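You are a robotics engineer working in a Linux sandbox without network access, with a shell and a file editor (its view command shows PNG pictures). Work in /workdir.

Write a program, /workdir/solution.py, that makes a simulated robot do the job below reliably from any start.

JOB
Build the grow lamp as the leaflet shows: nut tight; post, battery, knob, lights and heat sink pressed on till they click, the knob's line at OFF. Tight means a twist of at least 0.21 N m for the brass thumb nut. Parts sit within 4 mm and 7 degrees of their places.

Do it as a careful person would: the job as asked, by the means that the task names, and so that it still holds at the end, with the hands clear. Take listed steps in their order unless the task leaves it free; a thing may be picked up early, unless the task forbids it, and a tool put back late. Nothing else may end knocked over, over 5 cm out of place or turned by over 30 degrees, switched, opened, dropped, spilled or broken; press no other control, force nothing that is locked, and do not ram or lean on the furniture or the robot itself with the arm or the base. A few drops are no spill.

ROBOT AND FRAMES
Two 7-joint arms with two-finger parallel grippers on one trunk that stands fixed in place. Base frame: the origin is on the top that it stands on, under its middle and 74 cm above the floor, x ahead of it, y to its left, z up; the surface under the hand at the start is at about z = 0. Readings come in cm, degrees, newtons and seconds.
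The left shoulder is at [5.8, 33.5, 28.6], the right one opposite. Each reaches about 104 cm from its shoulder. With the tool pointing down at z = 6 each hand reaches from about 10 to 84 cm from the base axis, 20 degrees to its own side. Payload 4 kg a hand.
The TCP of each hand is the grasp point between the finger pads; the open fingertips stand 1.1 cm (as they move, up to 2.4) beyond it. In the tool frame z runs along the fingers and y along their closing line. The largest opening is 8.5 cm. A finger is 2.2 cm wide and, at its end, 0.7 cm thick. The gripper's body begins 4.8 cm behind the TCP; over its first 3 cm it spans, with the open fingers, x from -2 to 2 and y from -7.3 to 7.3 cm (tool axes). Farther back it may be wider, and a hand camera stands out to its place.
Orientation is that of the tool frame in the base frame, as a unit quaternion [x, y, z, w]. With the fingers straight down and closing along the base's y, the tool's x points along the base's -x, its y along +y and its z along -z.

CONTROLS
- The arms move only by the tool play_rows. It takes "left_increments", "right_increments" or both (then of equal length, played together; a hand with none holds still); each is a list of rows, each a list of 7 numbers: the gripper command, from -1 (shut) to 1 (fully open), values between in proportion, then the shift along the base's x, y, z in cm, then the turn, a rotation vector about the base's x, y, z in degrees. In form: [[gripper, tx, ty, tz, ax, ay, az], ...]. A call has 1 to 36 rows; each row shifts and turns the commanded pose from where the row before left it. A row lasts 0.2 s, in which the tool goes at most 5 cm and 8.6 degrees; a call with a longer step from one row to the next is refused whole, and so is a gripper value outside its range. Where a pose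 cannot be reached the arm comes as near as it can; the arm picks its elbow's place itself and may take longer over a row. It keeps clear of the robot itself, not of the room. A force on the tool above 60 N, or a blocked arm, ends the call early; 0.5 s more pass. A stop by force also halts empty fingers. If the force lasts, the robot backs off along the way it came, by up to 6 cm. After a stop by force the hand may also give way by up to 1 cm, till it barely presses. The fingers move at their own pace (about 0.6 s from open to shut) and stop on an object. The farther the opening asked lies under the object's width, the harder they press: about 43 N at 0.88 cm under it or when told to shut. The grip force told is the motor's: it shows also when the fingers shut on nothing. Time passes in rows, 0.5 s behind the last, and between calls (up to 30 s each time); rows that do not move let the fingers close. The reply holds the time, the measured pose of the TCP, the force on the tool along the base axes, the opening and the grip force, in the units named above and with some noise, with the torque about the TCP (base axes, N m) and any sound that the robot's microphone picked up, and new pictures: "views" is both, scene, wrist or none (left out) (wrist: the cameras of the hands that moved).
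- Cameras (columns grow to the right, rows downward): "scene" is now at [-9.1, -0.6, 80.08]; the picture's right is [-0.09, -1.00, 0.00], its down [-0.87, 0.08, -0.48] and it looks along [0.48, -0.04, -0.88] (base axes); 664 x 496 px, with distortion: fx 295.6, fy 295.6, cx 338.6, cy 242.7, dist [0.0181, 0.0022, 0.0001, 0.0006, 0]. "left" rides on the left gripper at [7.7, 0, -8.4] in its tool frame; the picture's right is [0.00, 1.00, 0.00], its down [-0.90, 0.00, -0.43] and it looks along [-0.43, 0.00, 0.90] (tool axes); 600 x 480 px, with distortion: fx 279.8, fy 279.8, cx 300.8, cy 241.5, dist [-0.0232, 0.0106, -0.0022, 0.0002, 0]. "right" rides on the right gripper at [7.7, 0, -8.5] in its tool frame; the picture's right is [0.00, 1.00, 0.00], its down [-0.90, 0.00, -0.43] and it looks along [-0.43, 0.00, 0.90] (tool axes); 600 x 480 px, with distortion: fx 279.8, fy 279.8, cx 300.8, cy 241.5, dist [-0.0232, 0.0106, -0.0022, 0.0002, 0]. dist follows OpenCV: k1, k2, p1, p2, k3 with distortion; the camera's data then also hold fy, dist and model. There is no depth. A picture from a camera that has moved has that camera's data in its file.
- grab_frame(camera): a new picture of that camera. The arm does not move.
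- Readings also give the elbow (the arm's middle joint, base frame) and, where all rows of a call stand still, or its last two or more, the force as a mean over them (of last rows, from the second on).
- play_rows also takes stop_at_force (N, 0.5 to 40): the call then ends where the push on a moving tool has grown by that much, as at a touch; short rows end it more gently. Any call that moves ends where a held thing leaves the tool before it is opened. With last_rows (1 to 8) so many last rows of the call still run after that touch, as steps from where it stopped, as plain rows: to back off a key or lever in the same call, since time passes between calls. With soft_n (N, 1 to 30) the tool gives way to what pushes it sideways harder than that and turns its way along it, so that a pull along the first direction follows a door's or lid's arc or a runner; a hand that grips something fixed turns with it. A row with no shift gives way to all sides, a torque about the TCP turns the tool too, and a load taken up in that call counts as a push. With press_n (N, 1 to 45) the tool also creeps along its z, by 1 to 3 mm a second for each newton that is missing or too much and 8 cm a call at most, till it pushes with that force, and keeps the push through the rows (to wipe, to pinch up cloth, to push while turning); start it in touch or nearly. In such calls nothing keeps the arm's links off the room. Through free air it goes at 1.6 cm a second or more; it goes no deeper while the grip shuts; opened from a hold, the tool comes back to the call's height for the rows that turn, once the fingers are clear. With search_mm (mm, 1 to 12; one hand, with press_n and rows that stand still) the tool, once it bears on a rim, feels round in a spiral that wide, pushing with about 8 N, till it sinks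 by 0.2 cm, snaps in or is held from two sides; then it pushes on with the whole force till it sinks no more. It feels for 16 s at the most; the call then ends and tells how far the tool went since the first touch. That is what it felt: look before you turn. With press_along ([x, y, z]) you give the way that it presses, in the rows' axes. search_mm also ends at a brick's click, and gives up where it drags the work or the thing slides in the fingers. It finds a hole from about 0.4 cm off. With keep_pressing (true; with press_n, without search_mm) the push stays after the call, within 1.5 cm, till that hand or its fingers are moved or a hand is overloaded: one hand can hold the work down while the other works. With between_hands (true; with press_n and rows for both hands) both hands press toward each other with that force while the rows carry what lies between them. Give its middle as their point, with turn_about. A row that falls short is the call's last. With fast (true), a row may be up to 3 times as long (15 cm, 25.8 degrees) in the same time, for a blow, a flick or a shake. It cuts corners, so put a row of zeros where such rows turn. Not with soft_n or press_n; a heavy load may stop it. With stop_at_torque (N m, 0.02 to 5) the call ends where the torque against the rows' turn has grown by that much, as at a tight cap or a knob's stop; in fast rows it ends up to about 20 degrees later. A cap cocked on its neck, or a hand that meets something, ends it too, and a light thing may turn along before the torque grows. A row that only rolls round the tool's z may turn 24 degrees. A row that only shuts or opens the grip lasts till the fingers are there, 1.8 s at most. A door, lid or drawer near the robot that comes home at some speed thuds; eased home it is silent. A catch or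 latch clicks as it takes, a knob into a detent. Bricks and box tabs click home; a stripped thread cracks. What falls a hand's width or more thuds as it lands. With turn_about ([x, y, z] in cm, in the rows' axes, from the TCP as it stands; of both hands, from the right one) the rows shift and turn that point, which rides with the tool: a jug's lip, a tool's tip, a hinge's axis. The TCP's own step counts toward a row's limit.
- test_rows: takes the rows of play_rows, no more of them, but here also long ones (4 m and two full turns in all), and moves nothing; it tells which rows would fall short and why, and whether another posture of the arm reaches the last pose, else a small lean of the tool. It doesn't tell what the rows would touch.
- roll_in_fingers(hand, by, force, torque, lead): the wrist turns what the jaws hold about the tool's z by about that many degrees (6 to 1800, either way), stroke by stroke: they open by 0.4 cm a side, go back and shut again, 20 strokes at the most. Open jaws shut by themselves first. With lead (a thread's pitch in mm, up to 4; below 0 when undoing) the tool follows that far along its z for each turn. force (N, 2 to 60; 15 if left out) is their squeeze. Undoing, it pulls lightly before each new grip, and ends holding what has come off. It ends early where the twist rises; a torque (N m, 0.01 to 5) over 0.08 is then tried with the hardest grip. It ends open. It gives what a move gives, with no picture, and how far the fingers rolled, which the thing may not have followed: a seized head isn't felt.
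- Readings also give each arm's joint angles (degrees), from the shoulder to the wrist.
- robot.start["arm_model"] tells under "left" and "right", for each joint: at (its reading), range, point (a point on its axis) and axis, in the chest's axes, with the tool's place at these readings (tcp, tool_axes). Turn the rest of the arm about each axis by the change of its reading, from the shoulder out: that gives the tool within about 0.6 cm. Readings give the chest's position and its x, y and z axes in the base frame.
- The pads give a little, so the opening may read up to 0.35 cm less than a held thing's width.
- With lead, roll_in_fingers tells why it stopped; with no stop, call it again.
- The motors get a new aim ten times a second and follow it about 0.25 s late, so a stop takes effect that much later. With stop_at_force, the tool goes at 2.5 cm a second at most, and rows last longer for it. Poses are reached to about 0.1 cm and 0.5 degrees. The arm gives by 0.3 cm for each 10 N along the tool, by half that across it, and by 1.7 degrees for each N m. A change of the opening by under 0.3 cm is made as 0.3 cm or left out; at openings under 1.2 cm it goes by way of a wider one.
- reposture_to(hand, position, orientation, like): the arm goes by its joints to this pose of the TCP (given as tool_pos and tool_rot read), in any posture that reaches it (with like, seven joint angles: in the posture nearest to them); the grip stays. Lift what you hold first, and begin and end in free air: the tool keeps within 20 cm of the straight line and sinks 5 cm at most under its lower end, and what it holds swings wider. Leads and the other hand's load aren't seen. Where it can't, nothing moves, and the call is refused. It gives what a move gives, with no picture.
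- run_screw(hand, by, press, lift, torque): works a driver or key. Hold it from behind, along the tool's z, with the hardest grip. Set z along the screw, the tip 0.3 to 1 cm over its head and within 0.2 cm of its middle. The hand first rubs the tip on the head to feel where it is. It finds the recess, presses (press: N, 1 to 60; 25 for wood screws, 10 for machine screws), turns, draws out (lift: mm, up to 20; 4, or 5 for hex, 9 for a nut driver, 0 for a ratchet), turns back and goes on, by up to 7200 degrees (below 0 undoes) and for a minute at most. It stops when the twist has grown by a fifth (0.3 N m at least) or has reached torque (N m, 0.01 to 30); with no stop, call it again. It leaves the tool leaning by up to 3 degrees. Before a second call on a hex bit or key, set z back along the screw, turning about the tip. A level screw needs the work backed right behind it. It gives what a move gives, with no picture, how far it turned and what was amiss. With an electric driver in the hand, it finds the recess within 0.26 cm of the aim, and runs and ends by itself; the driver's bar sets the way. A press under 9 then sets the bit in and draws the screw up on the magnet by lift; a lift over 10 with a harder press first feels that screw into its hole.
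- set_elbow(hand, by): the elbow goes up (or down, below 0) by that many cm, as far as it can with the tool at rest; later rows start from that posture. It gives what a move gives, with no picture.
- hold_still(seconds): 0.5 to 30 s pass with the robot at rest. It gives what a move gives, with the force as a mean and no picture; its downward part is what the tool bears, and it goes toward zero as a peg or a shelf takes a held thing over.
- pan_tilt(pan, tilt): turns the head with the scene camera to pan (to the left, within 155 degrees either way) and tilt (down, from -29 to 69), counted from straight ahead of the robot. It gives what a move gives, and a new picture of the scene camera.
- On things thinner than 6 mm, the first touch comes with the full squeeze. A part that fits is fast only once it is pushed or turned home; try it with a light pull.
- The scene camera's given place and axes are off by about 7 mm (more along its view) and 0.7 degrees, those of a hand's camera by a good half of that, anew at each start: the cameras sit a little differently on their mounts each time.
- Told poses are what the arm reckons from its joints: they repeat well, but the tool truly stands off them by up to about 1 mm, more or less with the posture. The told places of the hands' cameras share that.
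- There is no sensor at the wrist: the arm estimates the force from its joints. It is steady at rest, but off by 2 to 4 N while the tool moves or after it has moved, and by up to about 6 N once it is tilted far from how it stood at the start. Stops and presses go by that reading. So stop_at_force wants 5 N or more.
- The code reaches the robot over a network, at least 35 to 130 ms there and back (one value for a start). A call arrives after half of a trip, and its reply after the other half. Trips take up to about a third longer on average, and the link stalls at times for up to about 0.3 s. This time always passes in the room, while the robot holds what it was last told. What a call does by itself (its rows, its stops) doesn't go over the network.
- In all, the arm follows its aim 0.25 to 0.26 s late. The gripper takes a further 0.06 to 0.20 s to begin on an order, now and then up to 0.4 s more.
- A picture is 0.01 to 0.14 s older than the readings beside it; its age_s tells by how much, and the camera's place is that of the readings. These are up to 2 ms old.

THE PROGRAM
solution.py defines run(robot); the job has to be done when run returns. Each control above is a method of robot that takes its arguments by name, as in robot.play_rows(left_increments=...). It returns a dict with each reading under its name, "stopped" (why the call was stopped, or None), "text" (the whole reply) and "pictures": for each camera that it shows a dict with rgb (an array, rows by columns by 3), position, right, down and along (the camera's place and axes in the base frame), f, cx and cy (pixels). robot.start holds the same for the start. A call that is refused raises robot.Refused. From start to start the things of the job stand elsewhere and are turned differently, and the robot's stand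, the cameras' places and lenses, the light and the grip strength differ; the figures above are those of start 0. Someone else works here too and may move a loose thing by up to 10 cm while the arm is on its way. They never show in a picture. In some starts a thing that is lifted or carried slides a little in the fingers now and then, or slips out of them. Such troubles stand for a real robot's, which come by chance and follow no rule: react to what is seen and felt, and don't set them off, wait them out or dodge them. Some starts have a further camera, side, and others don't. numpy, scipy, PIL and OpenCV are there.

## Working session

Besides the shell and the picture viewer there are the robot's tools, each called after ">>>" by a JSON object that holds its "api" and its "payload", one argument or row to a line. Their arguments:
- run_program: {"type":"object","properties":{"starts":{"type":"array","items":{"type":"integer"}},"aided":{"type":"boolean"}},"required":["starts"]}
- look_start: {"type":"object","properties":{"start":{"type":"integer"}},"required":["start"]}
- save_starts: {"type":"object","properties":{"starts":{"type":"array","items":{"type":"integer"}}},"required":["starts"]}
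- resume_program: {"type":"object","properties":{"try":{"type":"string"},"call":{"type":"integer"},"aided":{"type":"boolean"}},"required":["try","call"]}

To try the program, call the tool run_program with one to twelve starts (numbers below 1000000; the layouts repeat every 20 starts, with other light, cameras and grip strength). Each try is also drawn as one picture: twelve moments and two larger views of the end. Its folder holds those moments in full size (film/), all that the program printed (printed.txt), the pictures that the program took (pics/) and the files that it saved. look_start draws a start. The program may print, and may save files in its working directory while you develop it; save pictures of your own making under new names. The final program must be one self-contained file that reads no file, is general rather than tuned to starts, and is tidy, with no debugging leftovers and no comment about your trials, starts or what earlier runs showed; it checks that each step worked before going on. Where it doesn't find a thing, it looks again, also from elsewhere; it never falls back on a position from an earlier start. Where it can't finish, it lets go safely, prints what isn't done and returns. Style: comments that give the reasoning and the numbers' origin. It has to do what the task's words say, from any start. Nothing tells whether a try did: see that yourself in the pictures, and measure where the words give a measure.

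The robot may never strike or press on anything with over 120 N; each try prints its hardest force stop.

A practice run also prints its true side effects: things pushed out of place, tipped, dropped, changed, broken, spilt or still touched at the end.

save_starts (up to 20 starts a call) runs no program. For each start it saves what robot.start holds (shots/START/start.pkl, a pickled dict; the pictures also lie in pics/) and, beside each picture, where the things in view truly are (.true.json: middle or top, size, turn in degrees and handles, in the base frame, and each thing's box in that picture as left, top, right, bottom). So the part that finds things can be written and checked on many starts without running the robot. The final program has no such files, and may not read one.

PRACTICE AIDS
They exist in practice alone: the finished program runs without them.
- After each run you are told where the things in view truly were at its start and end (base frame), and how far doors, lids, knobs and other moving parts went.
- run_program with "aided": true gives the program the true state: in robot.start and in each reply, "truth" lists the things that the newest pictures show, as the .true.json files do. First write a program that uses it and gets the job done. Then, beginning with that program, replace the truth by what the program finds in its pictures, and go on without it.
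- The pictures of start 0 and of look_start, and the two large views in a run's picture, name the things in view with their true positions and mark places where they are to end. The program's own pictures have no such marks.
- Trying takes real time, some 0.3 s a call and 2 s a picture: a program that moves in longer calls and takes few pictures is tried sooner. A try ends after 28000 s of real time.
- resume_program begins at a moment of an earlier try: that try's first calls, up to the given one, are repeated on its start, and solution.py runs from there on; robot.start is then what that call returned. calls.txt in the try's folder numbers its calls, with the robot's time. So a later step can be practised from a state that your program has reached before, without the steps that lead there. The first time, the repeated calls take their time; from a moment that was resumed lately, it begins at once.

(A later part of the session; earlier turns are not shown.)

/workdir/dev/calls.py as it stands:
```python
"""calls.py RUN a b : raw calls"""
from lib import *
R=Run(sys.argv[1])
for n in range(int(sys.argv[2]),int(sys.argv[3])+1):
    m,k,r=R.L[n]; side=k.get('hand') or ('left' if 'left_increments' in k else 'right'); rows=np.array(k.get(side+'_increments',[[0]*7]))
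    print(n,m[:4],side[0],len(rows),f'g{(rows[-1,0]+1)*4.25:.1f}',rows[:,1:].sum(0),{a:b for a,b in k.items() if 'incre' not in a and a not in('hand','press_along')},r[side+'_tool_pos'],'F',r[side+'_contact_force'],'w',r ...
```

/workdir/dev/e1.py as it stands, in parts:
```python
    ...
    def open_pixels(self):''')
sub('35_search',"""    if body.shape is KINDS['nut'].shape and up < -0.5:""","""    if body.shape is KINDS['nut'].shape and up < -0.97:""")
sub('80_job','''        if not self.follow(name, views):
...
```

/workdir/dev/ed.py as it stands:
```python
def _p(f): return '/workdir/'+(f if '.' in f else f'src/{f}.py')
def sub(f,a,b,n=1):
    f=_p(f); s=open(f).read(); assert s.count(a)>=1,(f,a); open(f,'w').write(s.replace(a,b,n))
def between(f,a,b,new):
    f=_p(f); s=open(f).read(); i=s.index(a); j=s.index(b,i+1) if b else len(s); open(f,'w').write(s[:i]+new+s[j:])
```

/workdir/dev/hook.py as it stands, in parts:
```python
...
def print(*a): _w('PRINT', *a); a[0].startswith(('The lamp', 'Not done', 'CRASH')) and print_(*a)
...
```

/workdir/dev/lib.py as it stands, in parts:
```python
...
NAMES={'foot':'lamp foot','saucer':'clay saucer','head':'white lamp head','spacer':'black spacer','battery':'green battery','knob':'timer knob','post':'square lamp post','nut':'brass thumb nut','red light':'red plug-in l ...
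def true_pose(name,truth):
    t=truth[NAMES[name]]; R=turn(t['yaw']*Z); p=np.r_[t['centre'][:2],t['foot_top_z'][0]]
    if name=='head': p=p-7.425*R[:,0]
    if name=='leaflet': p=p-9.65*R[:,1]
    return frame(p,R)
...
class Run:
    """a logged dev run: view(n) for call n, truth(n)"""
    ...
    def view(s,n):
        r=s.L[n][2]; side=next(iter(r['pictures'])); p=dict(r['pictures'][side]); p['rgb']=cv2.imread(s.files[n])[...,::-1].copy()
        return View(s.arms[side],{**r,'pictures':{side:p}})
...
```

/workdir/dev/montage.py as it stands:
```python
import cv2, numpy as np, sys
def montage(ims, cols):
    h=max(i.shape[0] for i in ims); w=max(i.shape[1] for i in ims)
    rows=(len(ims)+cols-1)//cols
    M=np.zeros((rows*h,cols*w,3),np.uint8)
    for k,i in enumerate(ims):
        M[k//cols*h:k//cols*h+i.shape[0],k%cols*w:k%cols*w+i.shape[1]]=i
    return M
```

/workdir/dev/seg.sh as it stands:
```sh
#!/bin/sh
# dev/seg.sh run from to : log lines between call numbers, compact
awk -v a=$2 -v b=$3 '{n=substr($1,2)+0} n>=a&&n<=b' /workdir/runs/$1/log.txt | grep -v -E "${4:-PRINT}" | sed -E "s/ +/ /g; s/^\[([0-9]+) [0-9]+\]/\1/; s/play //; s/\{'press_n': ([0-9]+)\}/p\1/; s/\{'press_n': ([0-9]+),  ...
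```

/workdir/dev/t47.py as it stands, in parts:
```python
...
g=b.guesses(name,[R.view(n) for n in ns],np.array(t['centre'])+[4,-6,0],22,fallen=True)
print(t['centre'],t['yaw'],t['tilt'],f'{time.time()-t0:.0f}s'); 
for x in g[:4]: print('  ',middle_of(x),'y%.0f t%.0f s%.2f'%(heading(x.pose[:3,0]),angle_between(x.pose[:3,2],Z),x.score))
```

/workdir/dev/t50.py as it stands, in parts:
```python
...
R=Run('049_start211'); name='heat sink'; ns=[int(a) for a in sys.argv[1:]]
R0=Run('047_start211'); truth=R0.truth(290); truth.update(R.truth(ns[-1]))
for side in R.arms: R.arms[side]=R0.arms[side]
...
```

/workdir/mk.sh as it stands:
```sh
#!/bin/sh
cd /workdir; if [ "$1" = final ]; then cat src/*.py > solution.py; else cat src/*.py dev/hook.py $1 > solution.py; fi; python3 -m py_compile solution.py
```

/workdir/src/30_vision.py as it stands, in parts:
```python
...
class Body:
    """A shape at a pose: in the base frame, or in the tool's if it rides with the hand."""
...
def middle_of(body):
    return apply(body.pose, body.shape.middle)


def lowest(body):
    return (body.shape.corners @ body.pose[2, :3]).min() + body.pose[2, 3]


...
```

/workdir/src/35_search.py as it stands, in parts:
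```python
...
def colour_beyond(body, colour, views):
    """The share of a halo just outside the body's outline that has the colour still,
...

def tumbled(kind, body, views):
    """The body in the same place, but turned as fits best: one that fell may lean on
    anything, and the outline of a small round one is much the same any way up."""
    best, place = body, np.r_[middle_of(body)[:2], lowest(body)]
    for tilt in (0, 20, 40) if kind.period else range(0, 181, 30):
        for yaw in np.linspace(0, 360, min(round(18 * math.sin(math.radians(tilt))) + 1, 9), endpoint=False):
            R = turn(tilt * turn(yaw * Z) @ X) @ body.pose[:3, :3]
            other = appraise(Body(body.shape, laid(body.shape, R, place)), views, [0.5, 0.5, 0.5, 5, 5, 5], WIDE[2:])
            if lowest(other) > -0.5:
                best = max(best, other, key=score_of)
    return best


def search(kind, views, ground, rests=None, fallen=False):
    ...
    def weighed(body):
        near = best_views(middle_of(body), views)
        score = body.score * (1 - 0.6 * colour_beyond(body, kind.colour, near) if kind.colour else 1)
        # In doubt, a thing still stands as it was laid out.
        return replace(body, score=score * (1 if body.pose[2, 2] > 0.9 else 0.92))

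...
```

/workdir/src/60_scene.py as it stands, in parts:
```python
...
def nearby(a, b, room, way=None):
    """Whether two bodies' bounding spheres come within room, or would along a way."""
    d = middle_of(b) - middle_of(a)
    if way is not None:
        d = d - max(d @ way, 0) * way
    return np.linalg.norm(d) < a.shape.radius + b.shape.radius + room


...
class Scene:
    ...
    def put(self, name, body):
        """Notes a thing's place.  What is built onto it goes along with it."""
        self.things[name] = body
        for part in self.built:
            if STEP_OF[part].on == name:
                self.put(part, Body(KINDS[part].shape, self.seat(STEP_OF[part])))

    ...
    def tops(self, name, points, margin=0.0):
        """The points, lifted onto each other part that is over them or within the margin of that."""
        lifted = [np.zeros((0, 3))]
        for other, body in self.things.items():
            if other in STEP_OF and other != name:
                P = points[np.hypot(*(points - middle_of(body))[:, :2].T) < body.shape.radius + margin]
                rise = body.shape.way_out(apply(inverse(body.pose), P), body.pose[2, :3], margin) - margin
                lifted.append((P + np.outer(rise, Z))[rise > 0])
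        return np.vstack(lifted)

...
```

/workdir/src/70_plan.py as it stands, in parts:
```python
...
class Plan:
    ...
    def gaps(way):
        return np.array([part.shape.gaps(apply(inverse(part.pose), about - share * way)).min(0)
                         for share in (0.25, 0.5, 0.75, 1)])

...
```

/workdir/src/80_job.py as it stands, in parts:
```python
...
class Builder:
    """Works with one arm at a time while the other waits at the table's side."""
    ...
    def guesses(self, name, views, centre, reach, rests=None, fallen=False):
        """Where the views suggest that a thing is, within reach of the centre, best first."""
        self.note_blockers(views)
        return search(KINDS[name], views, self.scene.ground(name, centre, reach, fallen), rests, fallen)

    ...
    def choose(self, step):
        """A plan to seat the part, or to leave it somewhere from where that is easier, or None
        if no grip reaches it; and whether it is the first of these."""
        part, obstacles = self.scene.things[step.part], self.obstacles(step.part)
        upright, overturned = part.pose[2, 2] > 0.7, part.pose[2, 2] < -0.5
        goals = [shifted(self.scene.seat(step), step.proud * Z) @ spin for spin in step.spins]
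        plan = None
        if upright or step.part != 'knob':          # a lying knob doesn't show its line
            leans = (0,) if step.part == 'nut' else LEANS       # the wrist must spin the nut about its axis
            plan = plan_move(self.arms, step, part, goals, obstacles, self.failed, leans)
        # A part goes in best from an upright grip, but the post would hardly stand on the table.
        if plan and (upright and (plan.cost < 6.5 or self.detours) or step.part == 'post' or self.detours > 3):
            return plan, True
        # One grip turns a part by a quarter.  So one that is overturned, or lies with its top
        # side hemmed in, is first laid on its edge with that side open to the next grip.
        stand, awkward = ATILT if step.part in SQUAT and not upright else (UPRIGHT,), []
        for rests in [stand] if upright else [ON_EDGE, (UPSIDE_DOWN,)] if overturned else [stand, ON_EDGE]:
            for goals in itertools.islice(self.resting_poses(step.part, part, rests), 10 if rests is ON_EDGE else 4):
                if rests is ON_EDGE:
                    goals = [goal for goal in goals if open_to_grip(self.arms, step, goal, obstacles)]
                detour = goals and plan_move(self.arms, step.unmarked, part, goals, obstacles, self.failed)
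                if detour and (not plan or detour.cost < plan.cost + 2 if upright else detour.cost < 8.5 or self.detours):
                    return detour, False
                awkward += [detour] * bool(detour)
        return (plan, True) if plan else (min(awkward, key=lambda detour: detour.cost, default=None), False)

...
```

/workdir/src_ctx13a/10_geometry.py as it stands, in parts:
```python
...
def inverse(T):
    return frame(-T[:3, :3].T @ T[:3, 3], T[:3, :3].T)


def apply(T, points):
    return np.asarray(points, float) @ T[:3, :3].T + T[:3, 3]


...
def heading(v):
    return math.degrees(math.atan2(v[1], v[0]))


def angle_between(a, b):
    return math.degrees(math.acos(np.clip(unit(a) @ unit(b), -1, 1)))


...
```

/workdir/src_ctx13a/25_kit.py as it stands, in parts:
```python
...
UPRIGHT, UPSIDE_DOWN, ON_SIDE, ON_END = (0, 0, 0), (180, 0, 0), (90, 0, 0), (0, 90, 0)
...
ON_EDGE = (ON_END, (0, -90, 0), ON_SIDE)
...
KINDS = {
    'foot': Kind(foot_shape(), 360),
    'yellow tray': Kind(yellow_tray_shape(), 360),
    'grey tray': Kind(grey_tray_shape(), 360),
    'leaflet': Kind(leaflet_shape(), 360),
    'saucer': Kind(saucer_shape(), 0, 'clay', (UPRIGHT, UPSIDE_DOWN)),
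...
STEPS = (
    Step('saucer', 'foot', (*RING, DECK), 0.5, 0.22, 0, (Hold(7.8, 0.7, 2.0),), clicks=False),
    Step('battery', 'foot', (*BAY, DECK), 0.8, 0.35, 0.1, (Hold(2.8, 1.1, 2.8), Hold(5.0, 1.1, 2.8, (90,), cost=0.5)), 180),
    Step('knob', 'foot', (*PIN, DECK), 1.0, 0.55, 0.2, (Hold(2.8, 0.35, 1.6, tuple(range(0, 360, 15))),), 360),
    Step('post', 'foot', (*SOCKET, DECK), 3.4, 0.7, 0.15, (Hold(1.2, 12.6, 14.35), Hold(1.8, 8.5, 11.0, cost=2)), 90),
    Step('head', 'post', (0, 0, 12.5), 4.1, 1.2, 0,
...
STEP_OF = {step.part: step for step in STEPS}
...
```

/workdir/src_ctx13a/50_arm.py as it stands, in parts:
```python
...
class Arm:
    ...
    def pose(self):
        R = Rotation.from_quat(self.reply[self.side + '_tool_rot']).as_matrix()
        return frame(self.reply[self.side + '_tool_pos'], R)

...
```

View /workdir/view/a.png

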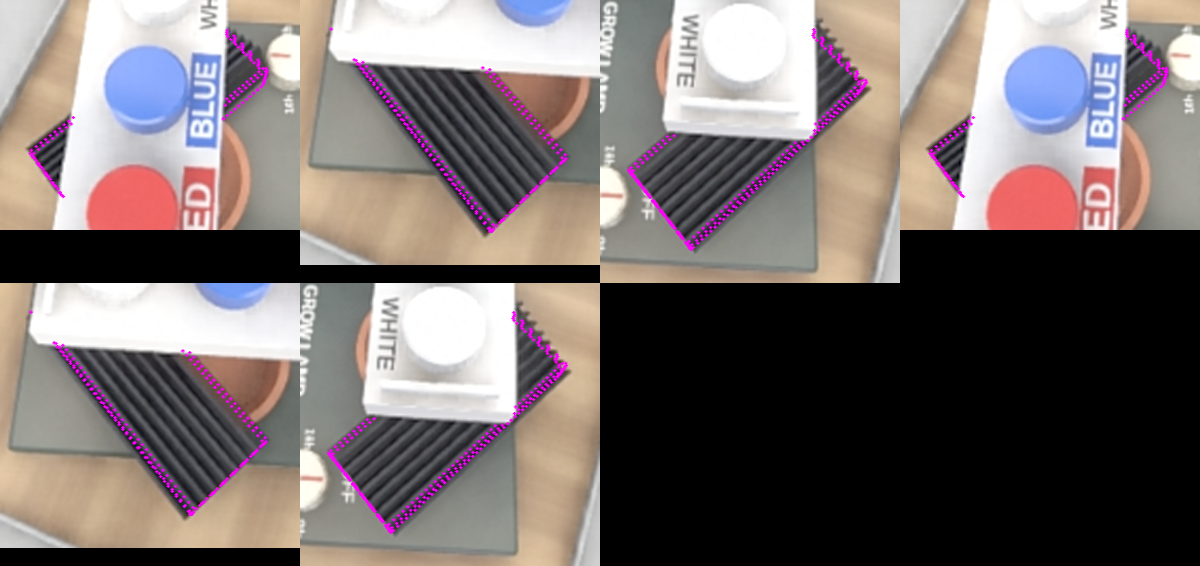

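```bash
cd /workdir/dev; python3 - <<'E'
from lib import *
R=Run('049_start211'); print([n for n in sorted(R.files) if 60<n<120])
E
```

```text
[62, 64, 67, 73, 75, 77, 79, 81, 84, 86, 88, 90, 92, 94, 96, 105, 107, 109, 111, 113, 115, 117, 119]
```

```bash
cd /workdir/dev; python3 t50.py 92 94 96 79 81 84
```

```text
{'name': 'black heat sink', 'centre': [15.5, 2.1, 1.9], 'size': [12.3, 4.7, 2.4], 'yaw': 43.0, 'tilt': 171, 'foot_top_z': [0.0, 3.8]}
[15.46  2.    1.71] [ 0.04 -0.14 -0.99] 0.749167878232751 0.9775156885005976 0.08450327422270437 0.700024 0.7820272329376832
[31.94 -9.33  2.09] 0.6695399716748709 1.0 0.17351192
```

View /workdir/view/a.png

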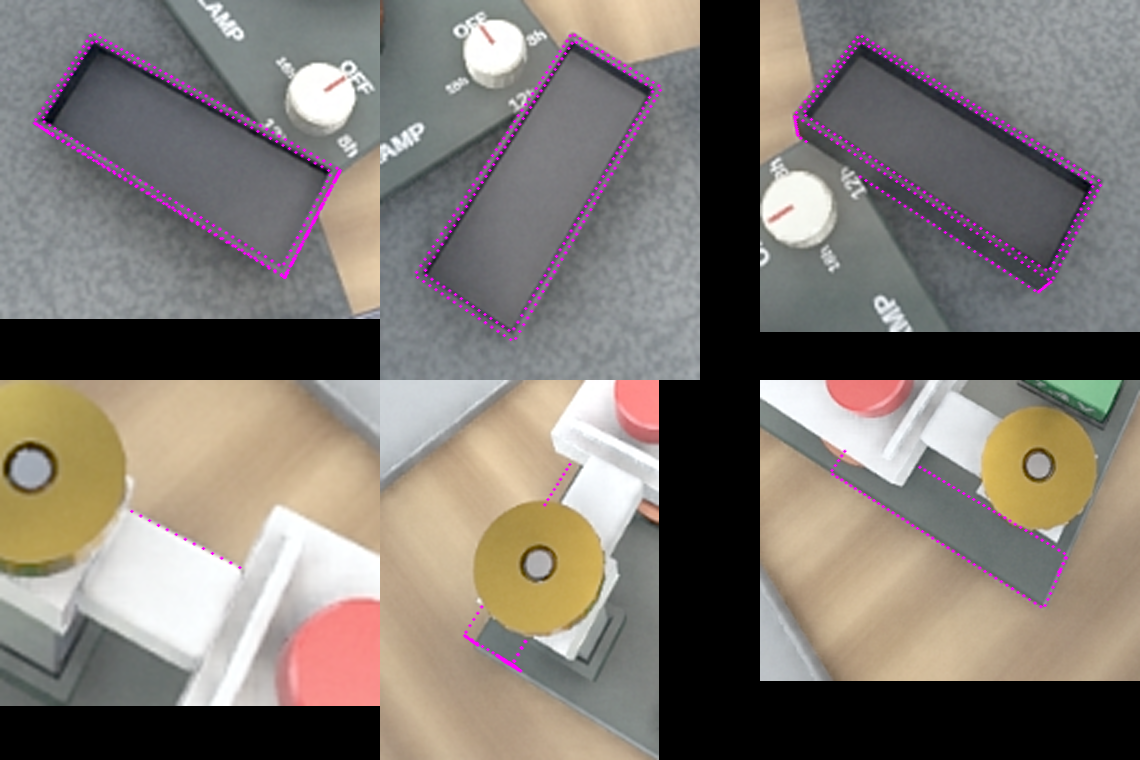

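```bash
cd /workdir/dev; python3 - <<'E'
from ed import *
sub('35_search','''def tumbled(kind, body, views):''','''def sunk(body, others):
    """Whether a fit reaches into the table or a known thing by more than a fit can be off."""
    skin = apply(body.pose, body.shape.skin)
    return lowest(body) < -0.5 or any(other.shape.gaps(apply(inverse(other.pose), skin)).min() < -0.45 for other in others
                                      if other.shape is not body.shape and not other.in_hand and nearby(body, other, 0))


def tumbled(kind, body, views):''')
sub('35_search','''    for tilt in (0, 20, 40) if kind.period else range(0, 181, 30):
        for yaw in np.linspace(0, 360, min(round(18 * math.sin(math.radians(tilt))) + 1, 9), endpoint=False):
''','''    for tilt in (0, 10, 20, 40) if kind.period else range(0, 181, 30):
        for yaw in range(0, 360, 40) if tilt % 180 else (0,):
''')
sub('35_search','''            if lowest(other) > -0.5:
                best = max(best, other, key=score_of)
''','''            if other.score > best.score and not sunk(other, views[0].blockers):
                best = other
''')
sub('35_search','''        score = body.score * (1 - 0.6 * colour_beyond(body, kind.colour, near) if kind.colour else 1)
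''','''        score = body.score * (0.7 if fallen and sunk(body, near[0].blockers) else 1)
        if kind.colour:     # a long part has edges enough to be told from ground of its own colour
            score *= 1 - (0.25 if fallen and kind.propped else 0.6) * colour_beyond(body, kind.colour, near)
''')
sub('60_scene','''        """The points, lifted onto each other part that is over them or within the margin of that."""
        lifted = [np.zeros((0, 3))]
        for other, body in self.things.items():
            if other in STEP_OF and other != name:
''','''        """The points, lifted onto each other part that could bear a thing and is over them,
        or within the margin of that."""
        lifted = [np.zeros((0, 3))]
        for other, body in self.things.items():
            if other in STEP_OF and other not in (name, 'post', 'spacer', 'nut'):
''')
E
cat > t51.py <<'E'
from lib import *
import time
R=Run('049_start211'); name='heat sink'
R0=Run('047_start211')
for side in R.arms: R.arms[side]=R0.arms[side]
class Rb: pass
sets=[([2,4,6],22),([14,16,18],5.7),([25,27,29],22),([37,39,41],5.7),([48,50,52],22),([73,75,77],22),([79,81,84],5.7),([92,94,96],5.7),([105,107,109],22),([111,113,115],5.7)]
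for ns,reach in sets[int(sys.argv[1])::2]:
    truth=R0.truth(290); truth.update(R.truth(ns[-1]+(20 if ns[0] in (73,79) else 0)))
    rb=Rb(); rb.start=R0.L[0][2]; b=Builder(rb)
    for n in NAMES:
        if n!=name and NAMES[n] in truth: b.scene.put(n,Body(KINDS[n].shape,true_pose(n,truth)))
    b.scene.built=[s.part for s in STEPS[:-1]]; t=truth[NAMES[name]]; t0=time.time()
    g=b.guesses(name,[R.view(n) for n in ns],np.array([32,-7,0] if ns[0]==79 else t['centre'])+[1,1,0],reach,fallen=True)
    print(ns,t['centre'],t['yaw'],t['tilt'],f'{time.time()-t0:.0f}s',*['| %s y%.0f t%.0f s%.2f'%(middle_of(x).round(1),heading(x.pose[:3,0]),angle_between(x.pose[:3,2],Z),x.score) for x in g[:3]],flush=True)
E
python3 t51.py 0 > /tmp/a0.txt 2>&1 & python3 t51.py 1 > /tmp/a1.txt 2>&1; wait; cat /tmp/a0.txt /tmp/a1.txt | sed -E 's/ +/ /g'
```

```text
[2, 4, 6] [22.6, -7.7, 4.4] -26.0 0 34s | [22.7 -7.8 4.4] y-26 t1 s0.65 | [22.8 -7.6 4.4] y156 t0 s0.54 | [22.5 -8.2 5.2] y-27 t35 s0.48
[25, 27, 29] [22.9, -9.3, 4.4] -9.0 0 38s | [22.9 -9.4 4.4] y170 t0 s0.67 | [22.8 -9.7 4.4] y167 t0 s0.54 | [22.5 -9.7 5.4] y167 t12 s0.51
[48, 50, 52] [22.4, -10.6, 3.3] -21.0 26 38s | [ 22.3 -10.7 3.3] y-22 t27 s0.65 | [ 22.3 -10.7 3.6] y-22 t35 s0.55 | [ 22.2 -10.9 3.8] y158 t12 s0.40
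[79, 81, 84] [15.5, 2.1, 1.9] 43.0 171 21s | [31.4 -8.5 4.9] y-168 t90 s0.43 | [31.5 -8.5 3.7] y-169 t90 s0.35 | [33.9 -3.1 4.9] y110 t180 s0.29
[105, 107, 109] [15.5, 2.1, 1.9] 43.0 171 26s | [15.5 2. 1.9] y43 t7 s0.56 | [15.3 2.2 1.5] y41 t1 s0.45 | [15.6 1.9 2.1] y49 t12 s0.41
[14, 16, 18] [22.6, -7.7, 4.4] -26.0 0 27s | [22.5 -8. 4.4] y151 t0 s0.57 | [22.4 -7.6 5.3] y155 t12 s0.55 | [22. -8.1 5.8] y150 t90 s0.50
[37, 39, 41] [22.9, -9.3, 4.4] -9.0 0 36s | [22.9 -9.4 4.4] y170 t0 s0.66 | [23. -9.7 5.6] y-16 t90 s0.46 | [22.8 -9.7 5.5] y167 t11 s0.45
[73, 75, 77] [15.5, 2.1, 1.9] 43.0 171 34s | [15.5 2.2 1.1] y43 t179 s0.50 | [15.3 2. 1.2] y43 t1 s0.38 | [15.3 2.2 2. ] y-135 t12 s0.35
[92, 94, 96] [15.5, 2.1, 1.9] 43.0 171 19s | [15.5 2. 1.7] y43 t172 s0.57 | [15.5 2. 1.3] y43 t180 s0.47 | [15.4 2. 1.2] y43 t0 s0.38
[111, 113, 115] [15.5, 2.1, 1.9] 43.0 171 19s | [15.5 2. 1.3] y43 t180 s0.49 | [14.7 2.8 2.4] y43 t87 s0.39 | [15.4 2. 1.3] y43 t0 s0.38
```

```bash
cd /workdir; ./mk.sh dev/resume.py
```

```text
(no output)
```

>>> {"api": "resume_program", "payload": {
  "try": "047_start211",
  "call": 285,
  "aided": true
}}

```text
start 211: the program ran to its end; ended at 1493 s after 168 calls; force stops 0; side effects: none; picture: runs/050_start211/film.png
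truly, at the start (base frame, cm): lamp foot middle [25.4, -5.6, 2.3], turned -162.0 degrees; clay saucer middle [35.4, 31.4, 1.4], turned -87.0 degrees; white lamp head middle [37.5, -30.9, 1.4], turned -90.0 degrees; black spacer middle [20.4, 32.2, 0.8], turned -87.0 degrees; green battery middle [21.0, 19.2, 1.8], turned -87.0 degrees; timer knob middle [26.6, 32.0, 1.3], turned -87.0 degrees; square lamp post middle [30.9, 21.2, 8.7], turned -87.0 degrees; brass thumb nut middle [20.7, 26.2, 1.1], turned -87.0 degrees; red plug-in light middle [21.5, -24.5, 1.5], turned -90.0 degrees; blue plug-in light middle [23.2, -32.9, 1.5], turned 18.0 degrees; white plug-in light middle [23.8, -48.5, 1.1], turned 124.0 degrees; black heat sink middle [29.6, -32.4, 1.6], turned 81.0 degrees; grow lamp leaflet middle [55.5, -2.0, 13.3], turned -90.0 degrees; yellow lamp tray middle [28.7, 26.6, 1.7], turned -87.0 degrees; grey lamp tray middle [30.0, -31.0, 0.7], turned -90.0 degrees
truly, at the end (base frame, cm): lamp foot middle [25.4, -5.6, 2.3], turned -162.0 degrees; clay saucer middle [24.6, -8.0, 2.2], turned -85.0 degrees; white lamp head middle [27.2, -7.6, 14.7], turned -162.0 degrees; green battery middle [31.2, 0.7, 2.6], turned -162.0 degrees; timer knob middle [16.0, -4.3, 2.1], turned -162.0 degrees; square lamp post middle [34.3, -5.3, 9.5], turned -72.0 degrees; brass thumb nut middle [34.3, -5.3, 17.2], turned -127.0 degrees; black heat sink middle [24.8, -8.4, 16.3], turned 17.0 degrees; tube plug middle [49.3, -62.0, 0.7], turned 90.0 degrees; tube plug middle [49.3, -63.9, 0.7], turned 90.0 degrees; tube plug middle [49.3, -65.8, 0.7], turned 90.0 degrees; tube plug middle [49.3, -67.7, 0.7], turned 90.0 degrees; tube plug middle [49.3, -69.6, 0.7],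 turned 90.0 degrees; drip tube middle [21.5, -62.0, 0.2]; tube plug middle [49.3, -71.5, 0.7], turned 90.0 degrees; drip tube middle [21.5, -63.9, 0.2]
The lamp: step done
```

```bash
cd /workdir; sh dev/seg.sh 050_start211 0 400 'PRINT|press_n|MOVE ENDED| ok |held|repo' 150 | head -50; rm -rf src_ctx13a; cp -r src src_ctx13a; cat dev/drop.py; ./mk.sh dev/drop.py
```

```text
0 RESUME 047_start211 285 heat sink 0.06741657386774047
6 search heat sink 3 [22.66 -7.8 4.31] y153.7 t0.1 s0.65 | [22.28 -8.31 5.63] y147.8 t11.9 s0.48 T[22.6 -7.7 4.4] y-26 t0
6 == NOGRIP heat sink
6 == PUSH again right [21.26 -0.69 5.95] slant 30 [0.76 -4.33 0.]
17 search heat sink 3 [22.1 -10.4 3.38] y-25.4 t27.2 s0.64 | [21.86 -10.34 3.23] y-25.6 t35.1 s0.50 T[22.1 -10.3 3.3] y-25 t26
23 search heat sink 3 [22.1 -10.41 3.36] y-25.6 t26.7 s0.63 | [22.09 -10.47 3.41] y-26.5 t35.1 s0.50 T[22.1 -10.3 3.3] y-25 t26
29 search heat sink 3 [22.12 -10.43 3.39] y154.3 t26.8 s0.62 | [21.84 -10.8 3.52] y156.4 t90.1 s0.43 T[22.1 -10.3 3.3] y-25 t26
35 search heat sink 3 [22.08 -10.44 3.4] y-25.7 t26.5 s0.66 | [21.97 -10.94 3.4] y-30.1 t35.3 s0.42 T[22.1 -10.3 3.3] y-25 t26
35 again heat sink T[22.1 -10.3 3.3] y-25 t26 cpu 190 mb 201
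35 == PLAN heat sink right DETOUR cost 6.9 slant 51 open 6.5
46 !! SETBACK in route it slipped out of the fingers
54 search heat sink 3 [24.57 -11.93 3.33] y-17.6 t25.7 s0.70 | [24.69 -11.9 3.32] y162.3 t34.1 s0.57 T[24.6 -11.9 3.3] y-18 t26
54 == PLAN heat sink right direct cost 5.1 slant 39 open 6.5
65 !! SETBACK in route it slipped out of the fingers
72 search heat sink 3 [35.35 -29.25 1.67] y165.7 t179.8 s0.60 | [35.36 -29.27 1.69] y165.7 t0.2 s0.60 T[35.5 -29.2 1.6] y-14 t180
78 search heat sink 3 [35.46 -29.32 1.53] y165.8 t179.4 s0.64 | [35.42 -29.29 1.59] y165.7 t0.1 s0.50 T[35.5 -29.2 1.6] y-14 t180
84 search heat sink 3 [28.24 -12.14 5.47] y-160.3 t90.1 s0.27 | [27.89 -10.81 3.24] y18.2 t89.9 s0.24 T[35.5 -29.2 1.6] y-14 t180
84 == PLAN heat sink left DETOUR cost 7.6 slant 30 open 6.5
102 again heat sink T[23.0 22.9 6.6] y58 t90 cpu 328 mb 210
102 == PLAN heat sink left DETOUR cost 3.6 slant 30 open 6.5
116 again heat sink T[23.0 23.1 6.6] y58 t90 cpu 343 mb 210
116 == PLAN heat sink left DETOUR cost 3.6 slant 30 open 6.5
130 again heat sink T[23.1 23.1 6.6] y58 t90 cpu 356 mb 210
130 == PLAN heat sink left DETOUR cost 3.6 slant 30 open 6.5
144 again heat sink T[23.0 23.1 6.6] y57 t90 cpu 370 mb 210
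144 == PLAN heat sink left direct cost 5.4 slant 45 open 6.5
156 lined [24.02 -8.63 17.63]
168 misfit [0.07 0.04 0.26 -0.05]
168 DONE heat sink T[24.8 -8.4 16.3] y17 t0 cpu 374 mb 210

# ==== fault injection (development only): drops a few parts in mid-carry
_move = Arm.move; _DROP = {}
def _dropping(arm, path, step=4.5, **k):
    if not _DROP:
        rng = np.random.default_rng(int(abs(sum(arm.robot.start['left_joint angles'])) * 10 + arm.robot.start['pictures']['left']['rgb'].sum() % 1000))
        _DROP.update({STEPS[i].part: rng.uniform(0.25, 0.95) for i in rng.choice(11, 3, replace=False)}); _DROP['x'] = 0; _w('DROPS', _DROP)
    name = arm.held and _NAME[id(arm.held.shape)]
    if name in _DROP and step == 3.0 and len(path) > 8 and arm.opening == 0:
        i = int(_DROP.pop(name) * (len(path) - 4))
        _move(arm, path[:i + 1], step); arm.opening = min(arm.width + 2, OPEN); _move(arm, path[i + 1:i + 3], step); arm.fingers(0)
        _w('INJECTED again', name, arm.pose[:3, 3]); arm.trail = []
        return False
    return _move(arm, path, step, **k)
Arm.move = _dropping
```

```bash
cd /workdir; sh dev/seg.sh 050_start211 36 66 'PRINT' 190; python3 dev/calls.py 050_start211 43 47 | cut -c1-260; python3 dev/calls.py 050_start211 62 66 | cut -c1-260
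```

```text
39 heat sink 1 ok [22.05 -10.36 3.38] y-25.5 t26.2 s0.82 T[22.1 -10.3 3.3] y-25 t26
41 heat sink 1 ok [22.06 -10.36 3.35] y-25.5 t26.0 s0.77 T[22.1 -10.3 3.3] y-25 t26
41 heat sink 2 ok [22.06 -10.36 3.36] y-25.5 t26.0 s0.79 T[22.1 -10.3 3.3] y-25 t26
45 held [22.07 -10.35 4.29] y-25.8 t25.9 s0.80 tool [0.76 -0. 1.86] T[22.1 -10.4 4.3] y-25 t26
46 r {}  the held thing left the tool [24.89 -14.24 9.02] F [-2.4 1.8 -0.1] w 1.56
46 MOVE ENDED [28.51 -18.47 13.57] [24.89 -14.24 9.02] [-0.4 42.5 -1.7 126.5 -43.7 57. 23.9]
46 !! SETBACK in route it slipped out of the fingers
54 search heat sink 3 [24.57 -11.93 3.33] y-17.6 t25.7 s0.70 | [24.69 -11.9 3.32] y162.3 t34.1 s0.57 T[24.6 -11.9 3.3] y-18 t26
54 == PLAN heat sink right direct cost 5.1 slant 39 open 6.5
57 heat sink 1 ok [24.56 -11.89 3.36] y-17.7 t25.7 s0.83 T[24.6 -11.9 3.3] y-18 t26
59 heat sink 1 ok [24.58 -11.85 3.34] y-17.7 t25.8 s0.80 T[24.6 -11.9 3.3] y-18 t26
59 heat sink 2 ok [24.57 -11.86 3.35] y-17.7 t25.9 s0.81 T[24.6 -11.9 3.3] y-18 t26
62 held [24.53 -11.87 4.34] y-17.9 t25.5 s0.80 tool [0.13 -0. 2.05] T[24.6 -11.9 4.3] y-18 t26
64 r {} heard: thud |  the held thing left the tool [35.32 -16.68 16.4] F [-1.7 0.8 1.7] w 0.0
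64 MOVE ENDED [26.72 -11.44 21.17] [35.32 -16.68 16.4] [20.9 29.5 18.4 107.6 -31.3 72.4 11.6]
65 !! SETBACK in route it slipped out of the fingers
43 play r 1 g0.0 [0. 0. 0. 0. 0. 0.] {} [22.5, -11.42, 4.97] F [-0.7, -0.3, 3.2] w 4.71 37.0 
44 play r 2 g0.0 [0. 0. 1. 0. 0. 0.] {} [22.5, -11.49, 5.93] F [-0.9, 0.3, -3.3] w 4.71 37.2 
45 play r 1 g0.0 [0. 0. 0. 0. 0. 0.] {'views': 'wrist'} [22.49, -11.48, 5.93] F [-0.8, 0.1, -3.2] w 4.71 36.3 
46 play r 12 g0.0 [ 6.05 -7.03  7.62  0.    0.    0.  ] {'stop_at_force': 12} [24.89, -14.24, 9.02] F [-2.4, 1.8, -0.1] w 1.56 2.6 stopped in row 5 (right hand): the held thing left the tool;
47 play r 2 g0.0 [0. 0. 3. 0. 0. 0.] {} [24.93, -14.22, 12.03] F [-1.2, 1.3, 0.2] w 0.0 29.8 
62 play r 1 g0.0 [0. 0. 0. 0. 0. 0.] {'views': 'wrist'} [25.22, -12.94, 5.97] F [-0.4, 0.4, -1.1] w 4.71 36.4 
63 play r 10 g0.0 [ 3.63 -5.1   7.8   0.    0.    0.  ] {'stop_at_force': 12} [28.83, -18.02, 13.84] F [-1.3, 0.6, -0.8] w 4.71 36.6 
64 play r 18 g0.0 [ -2.12   6.59   7.38 -27.22   0.31  34.45] {} [35.32, -16.68, 16.4] F [-1.7, 0.8, 1.7] w 0.0 27.6 stopped in row 8 (right hand): the held thing left the tool;
65 play r 3 g0.0 [-4.3  -1.12  1.71  6.3   1.46 -7.35] {} [31.01, -17.77, 18.11] F [-0.1, 0.5, 1.3] w 0.0 28.3 
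66 play r 2 g0.0 [-0.01  0.02  3.   -0.02 -0.01  0.11] {} [31.05, -17.82, 21.14] F [-0.9, -1.1, 0.2] w 0.0 28.1 
```

```bash
cd /workdir/dev; python3 - <<'E'
from ed import *
sub('80_job','''        for rests in [stand] if upright else [ON_EDGE, (UPSIDE_DOWN,)] if overturned else [stand, ON_EDGE]:
''','''        for rests in [ON_EDGE, (UPSIDE_DOWN,)] if overturned else [stand] if upright or plan else [stand, ON_EDGE]:
''')
E
timeout 500 python3 t5.py 2>&1 | tail -8 | cut -c1-220; cd ..; ./mk.sh dev/drop.py
```

```text
(no output)
```

```bash
cd /workdir/dev; cat t5.py | head -30
```

```text
from lib import *
import time
class Rb: pass
def scene_of(k):
    L=pickle.load(open(sorted(glob.glob(f'/workdir/runs/01[12]_start{k}/log.pkl'))[-1],'rb')); truth={}
    for x in L: truth.update({t['name']:t for t in x['truth']})
    rb=Rb(); rb.start=L[0]; arms=[Arm(rb,s) for s in ('right','left')]; sc=Scene()
    for n in NAMES:
        T=true_pose(n,truth); t=truth[NAMES[n]]
        if t['tilt']>45: R=turn(t['yaw']*Z)@turn(ON_SIDE); T=frame(np.array(t['centre'])-R@KINDS[n].shape.middle,R)
        sc.put(n,Body(KINDS[n].shape,T))
    return arms,sc
if __name__=='__main__':
  for k in map(int,sys.argv[1:]):
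    arms,sc=scene_of(k); out=[]; t0=time.time()
    for st in STEPS:
        t=time.time(); seat=sc.seat(st); b=sc.things[st.part]
        p=plan_move(arms,st,b,[shifted(seat,st.proud*Z)@s for s in st.spins],sc.others(st.part)+[TABLE,TRUNK],(),(0,) if st.part=='nut' else LEANS)
        out.append(f"{st.part[:4]}:{p.arm.side[0]}{slant(b.pose@p.grasp):.0f}/{apply(p.grasp,(0,0,fingertip(p.hold.width)))[2]-p.hold.low:.1f}{'n'*(p.opening<p.hold.width+1)}/{p.cost:.1f}" if p else st.part+':NONE')
        sc.put(st.part,Body(b.shape,seat)); sc.built.append(st.part)
    print(k,*out,f'{time.time()-t0:.0f}s',flush=True)
```

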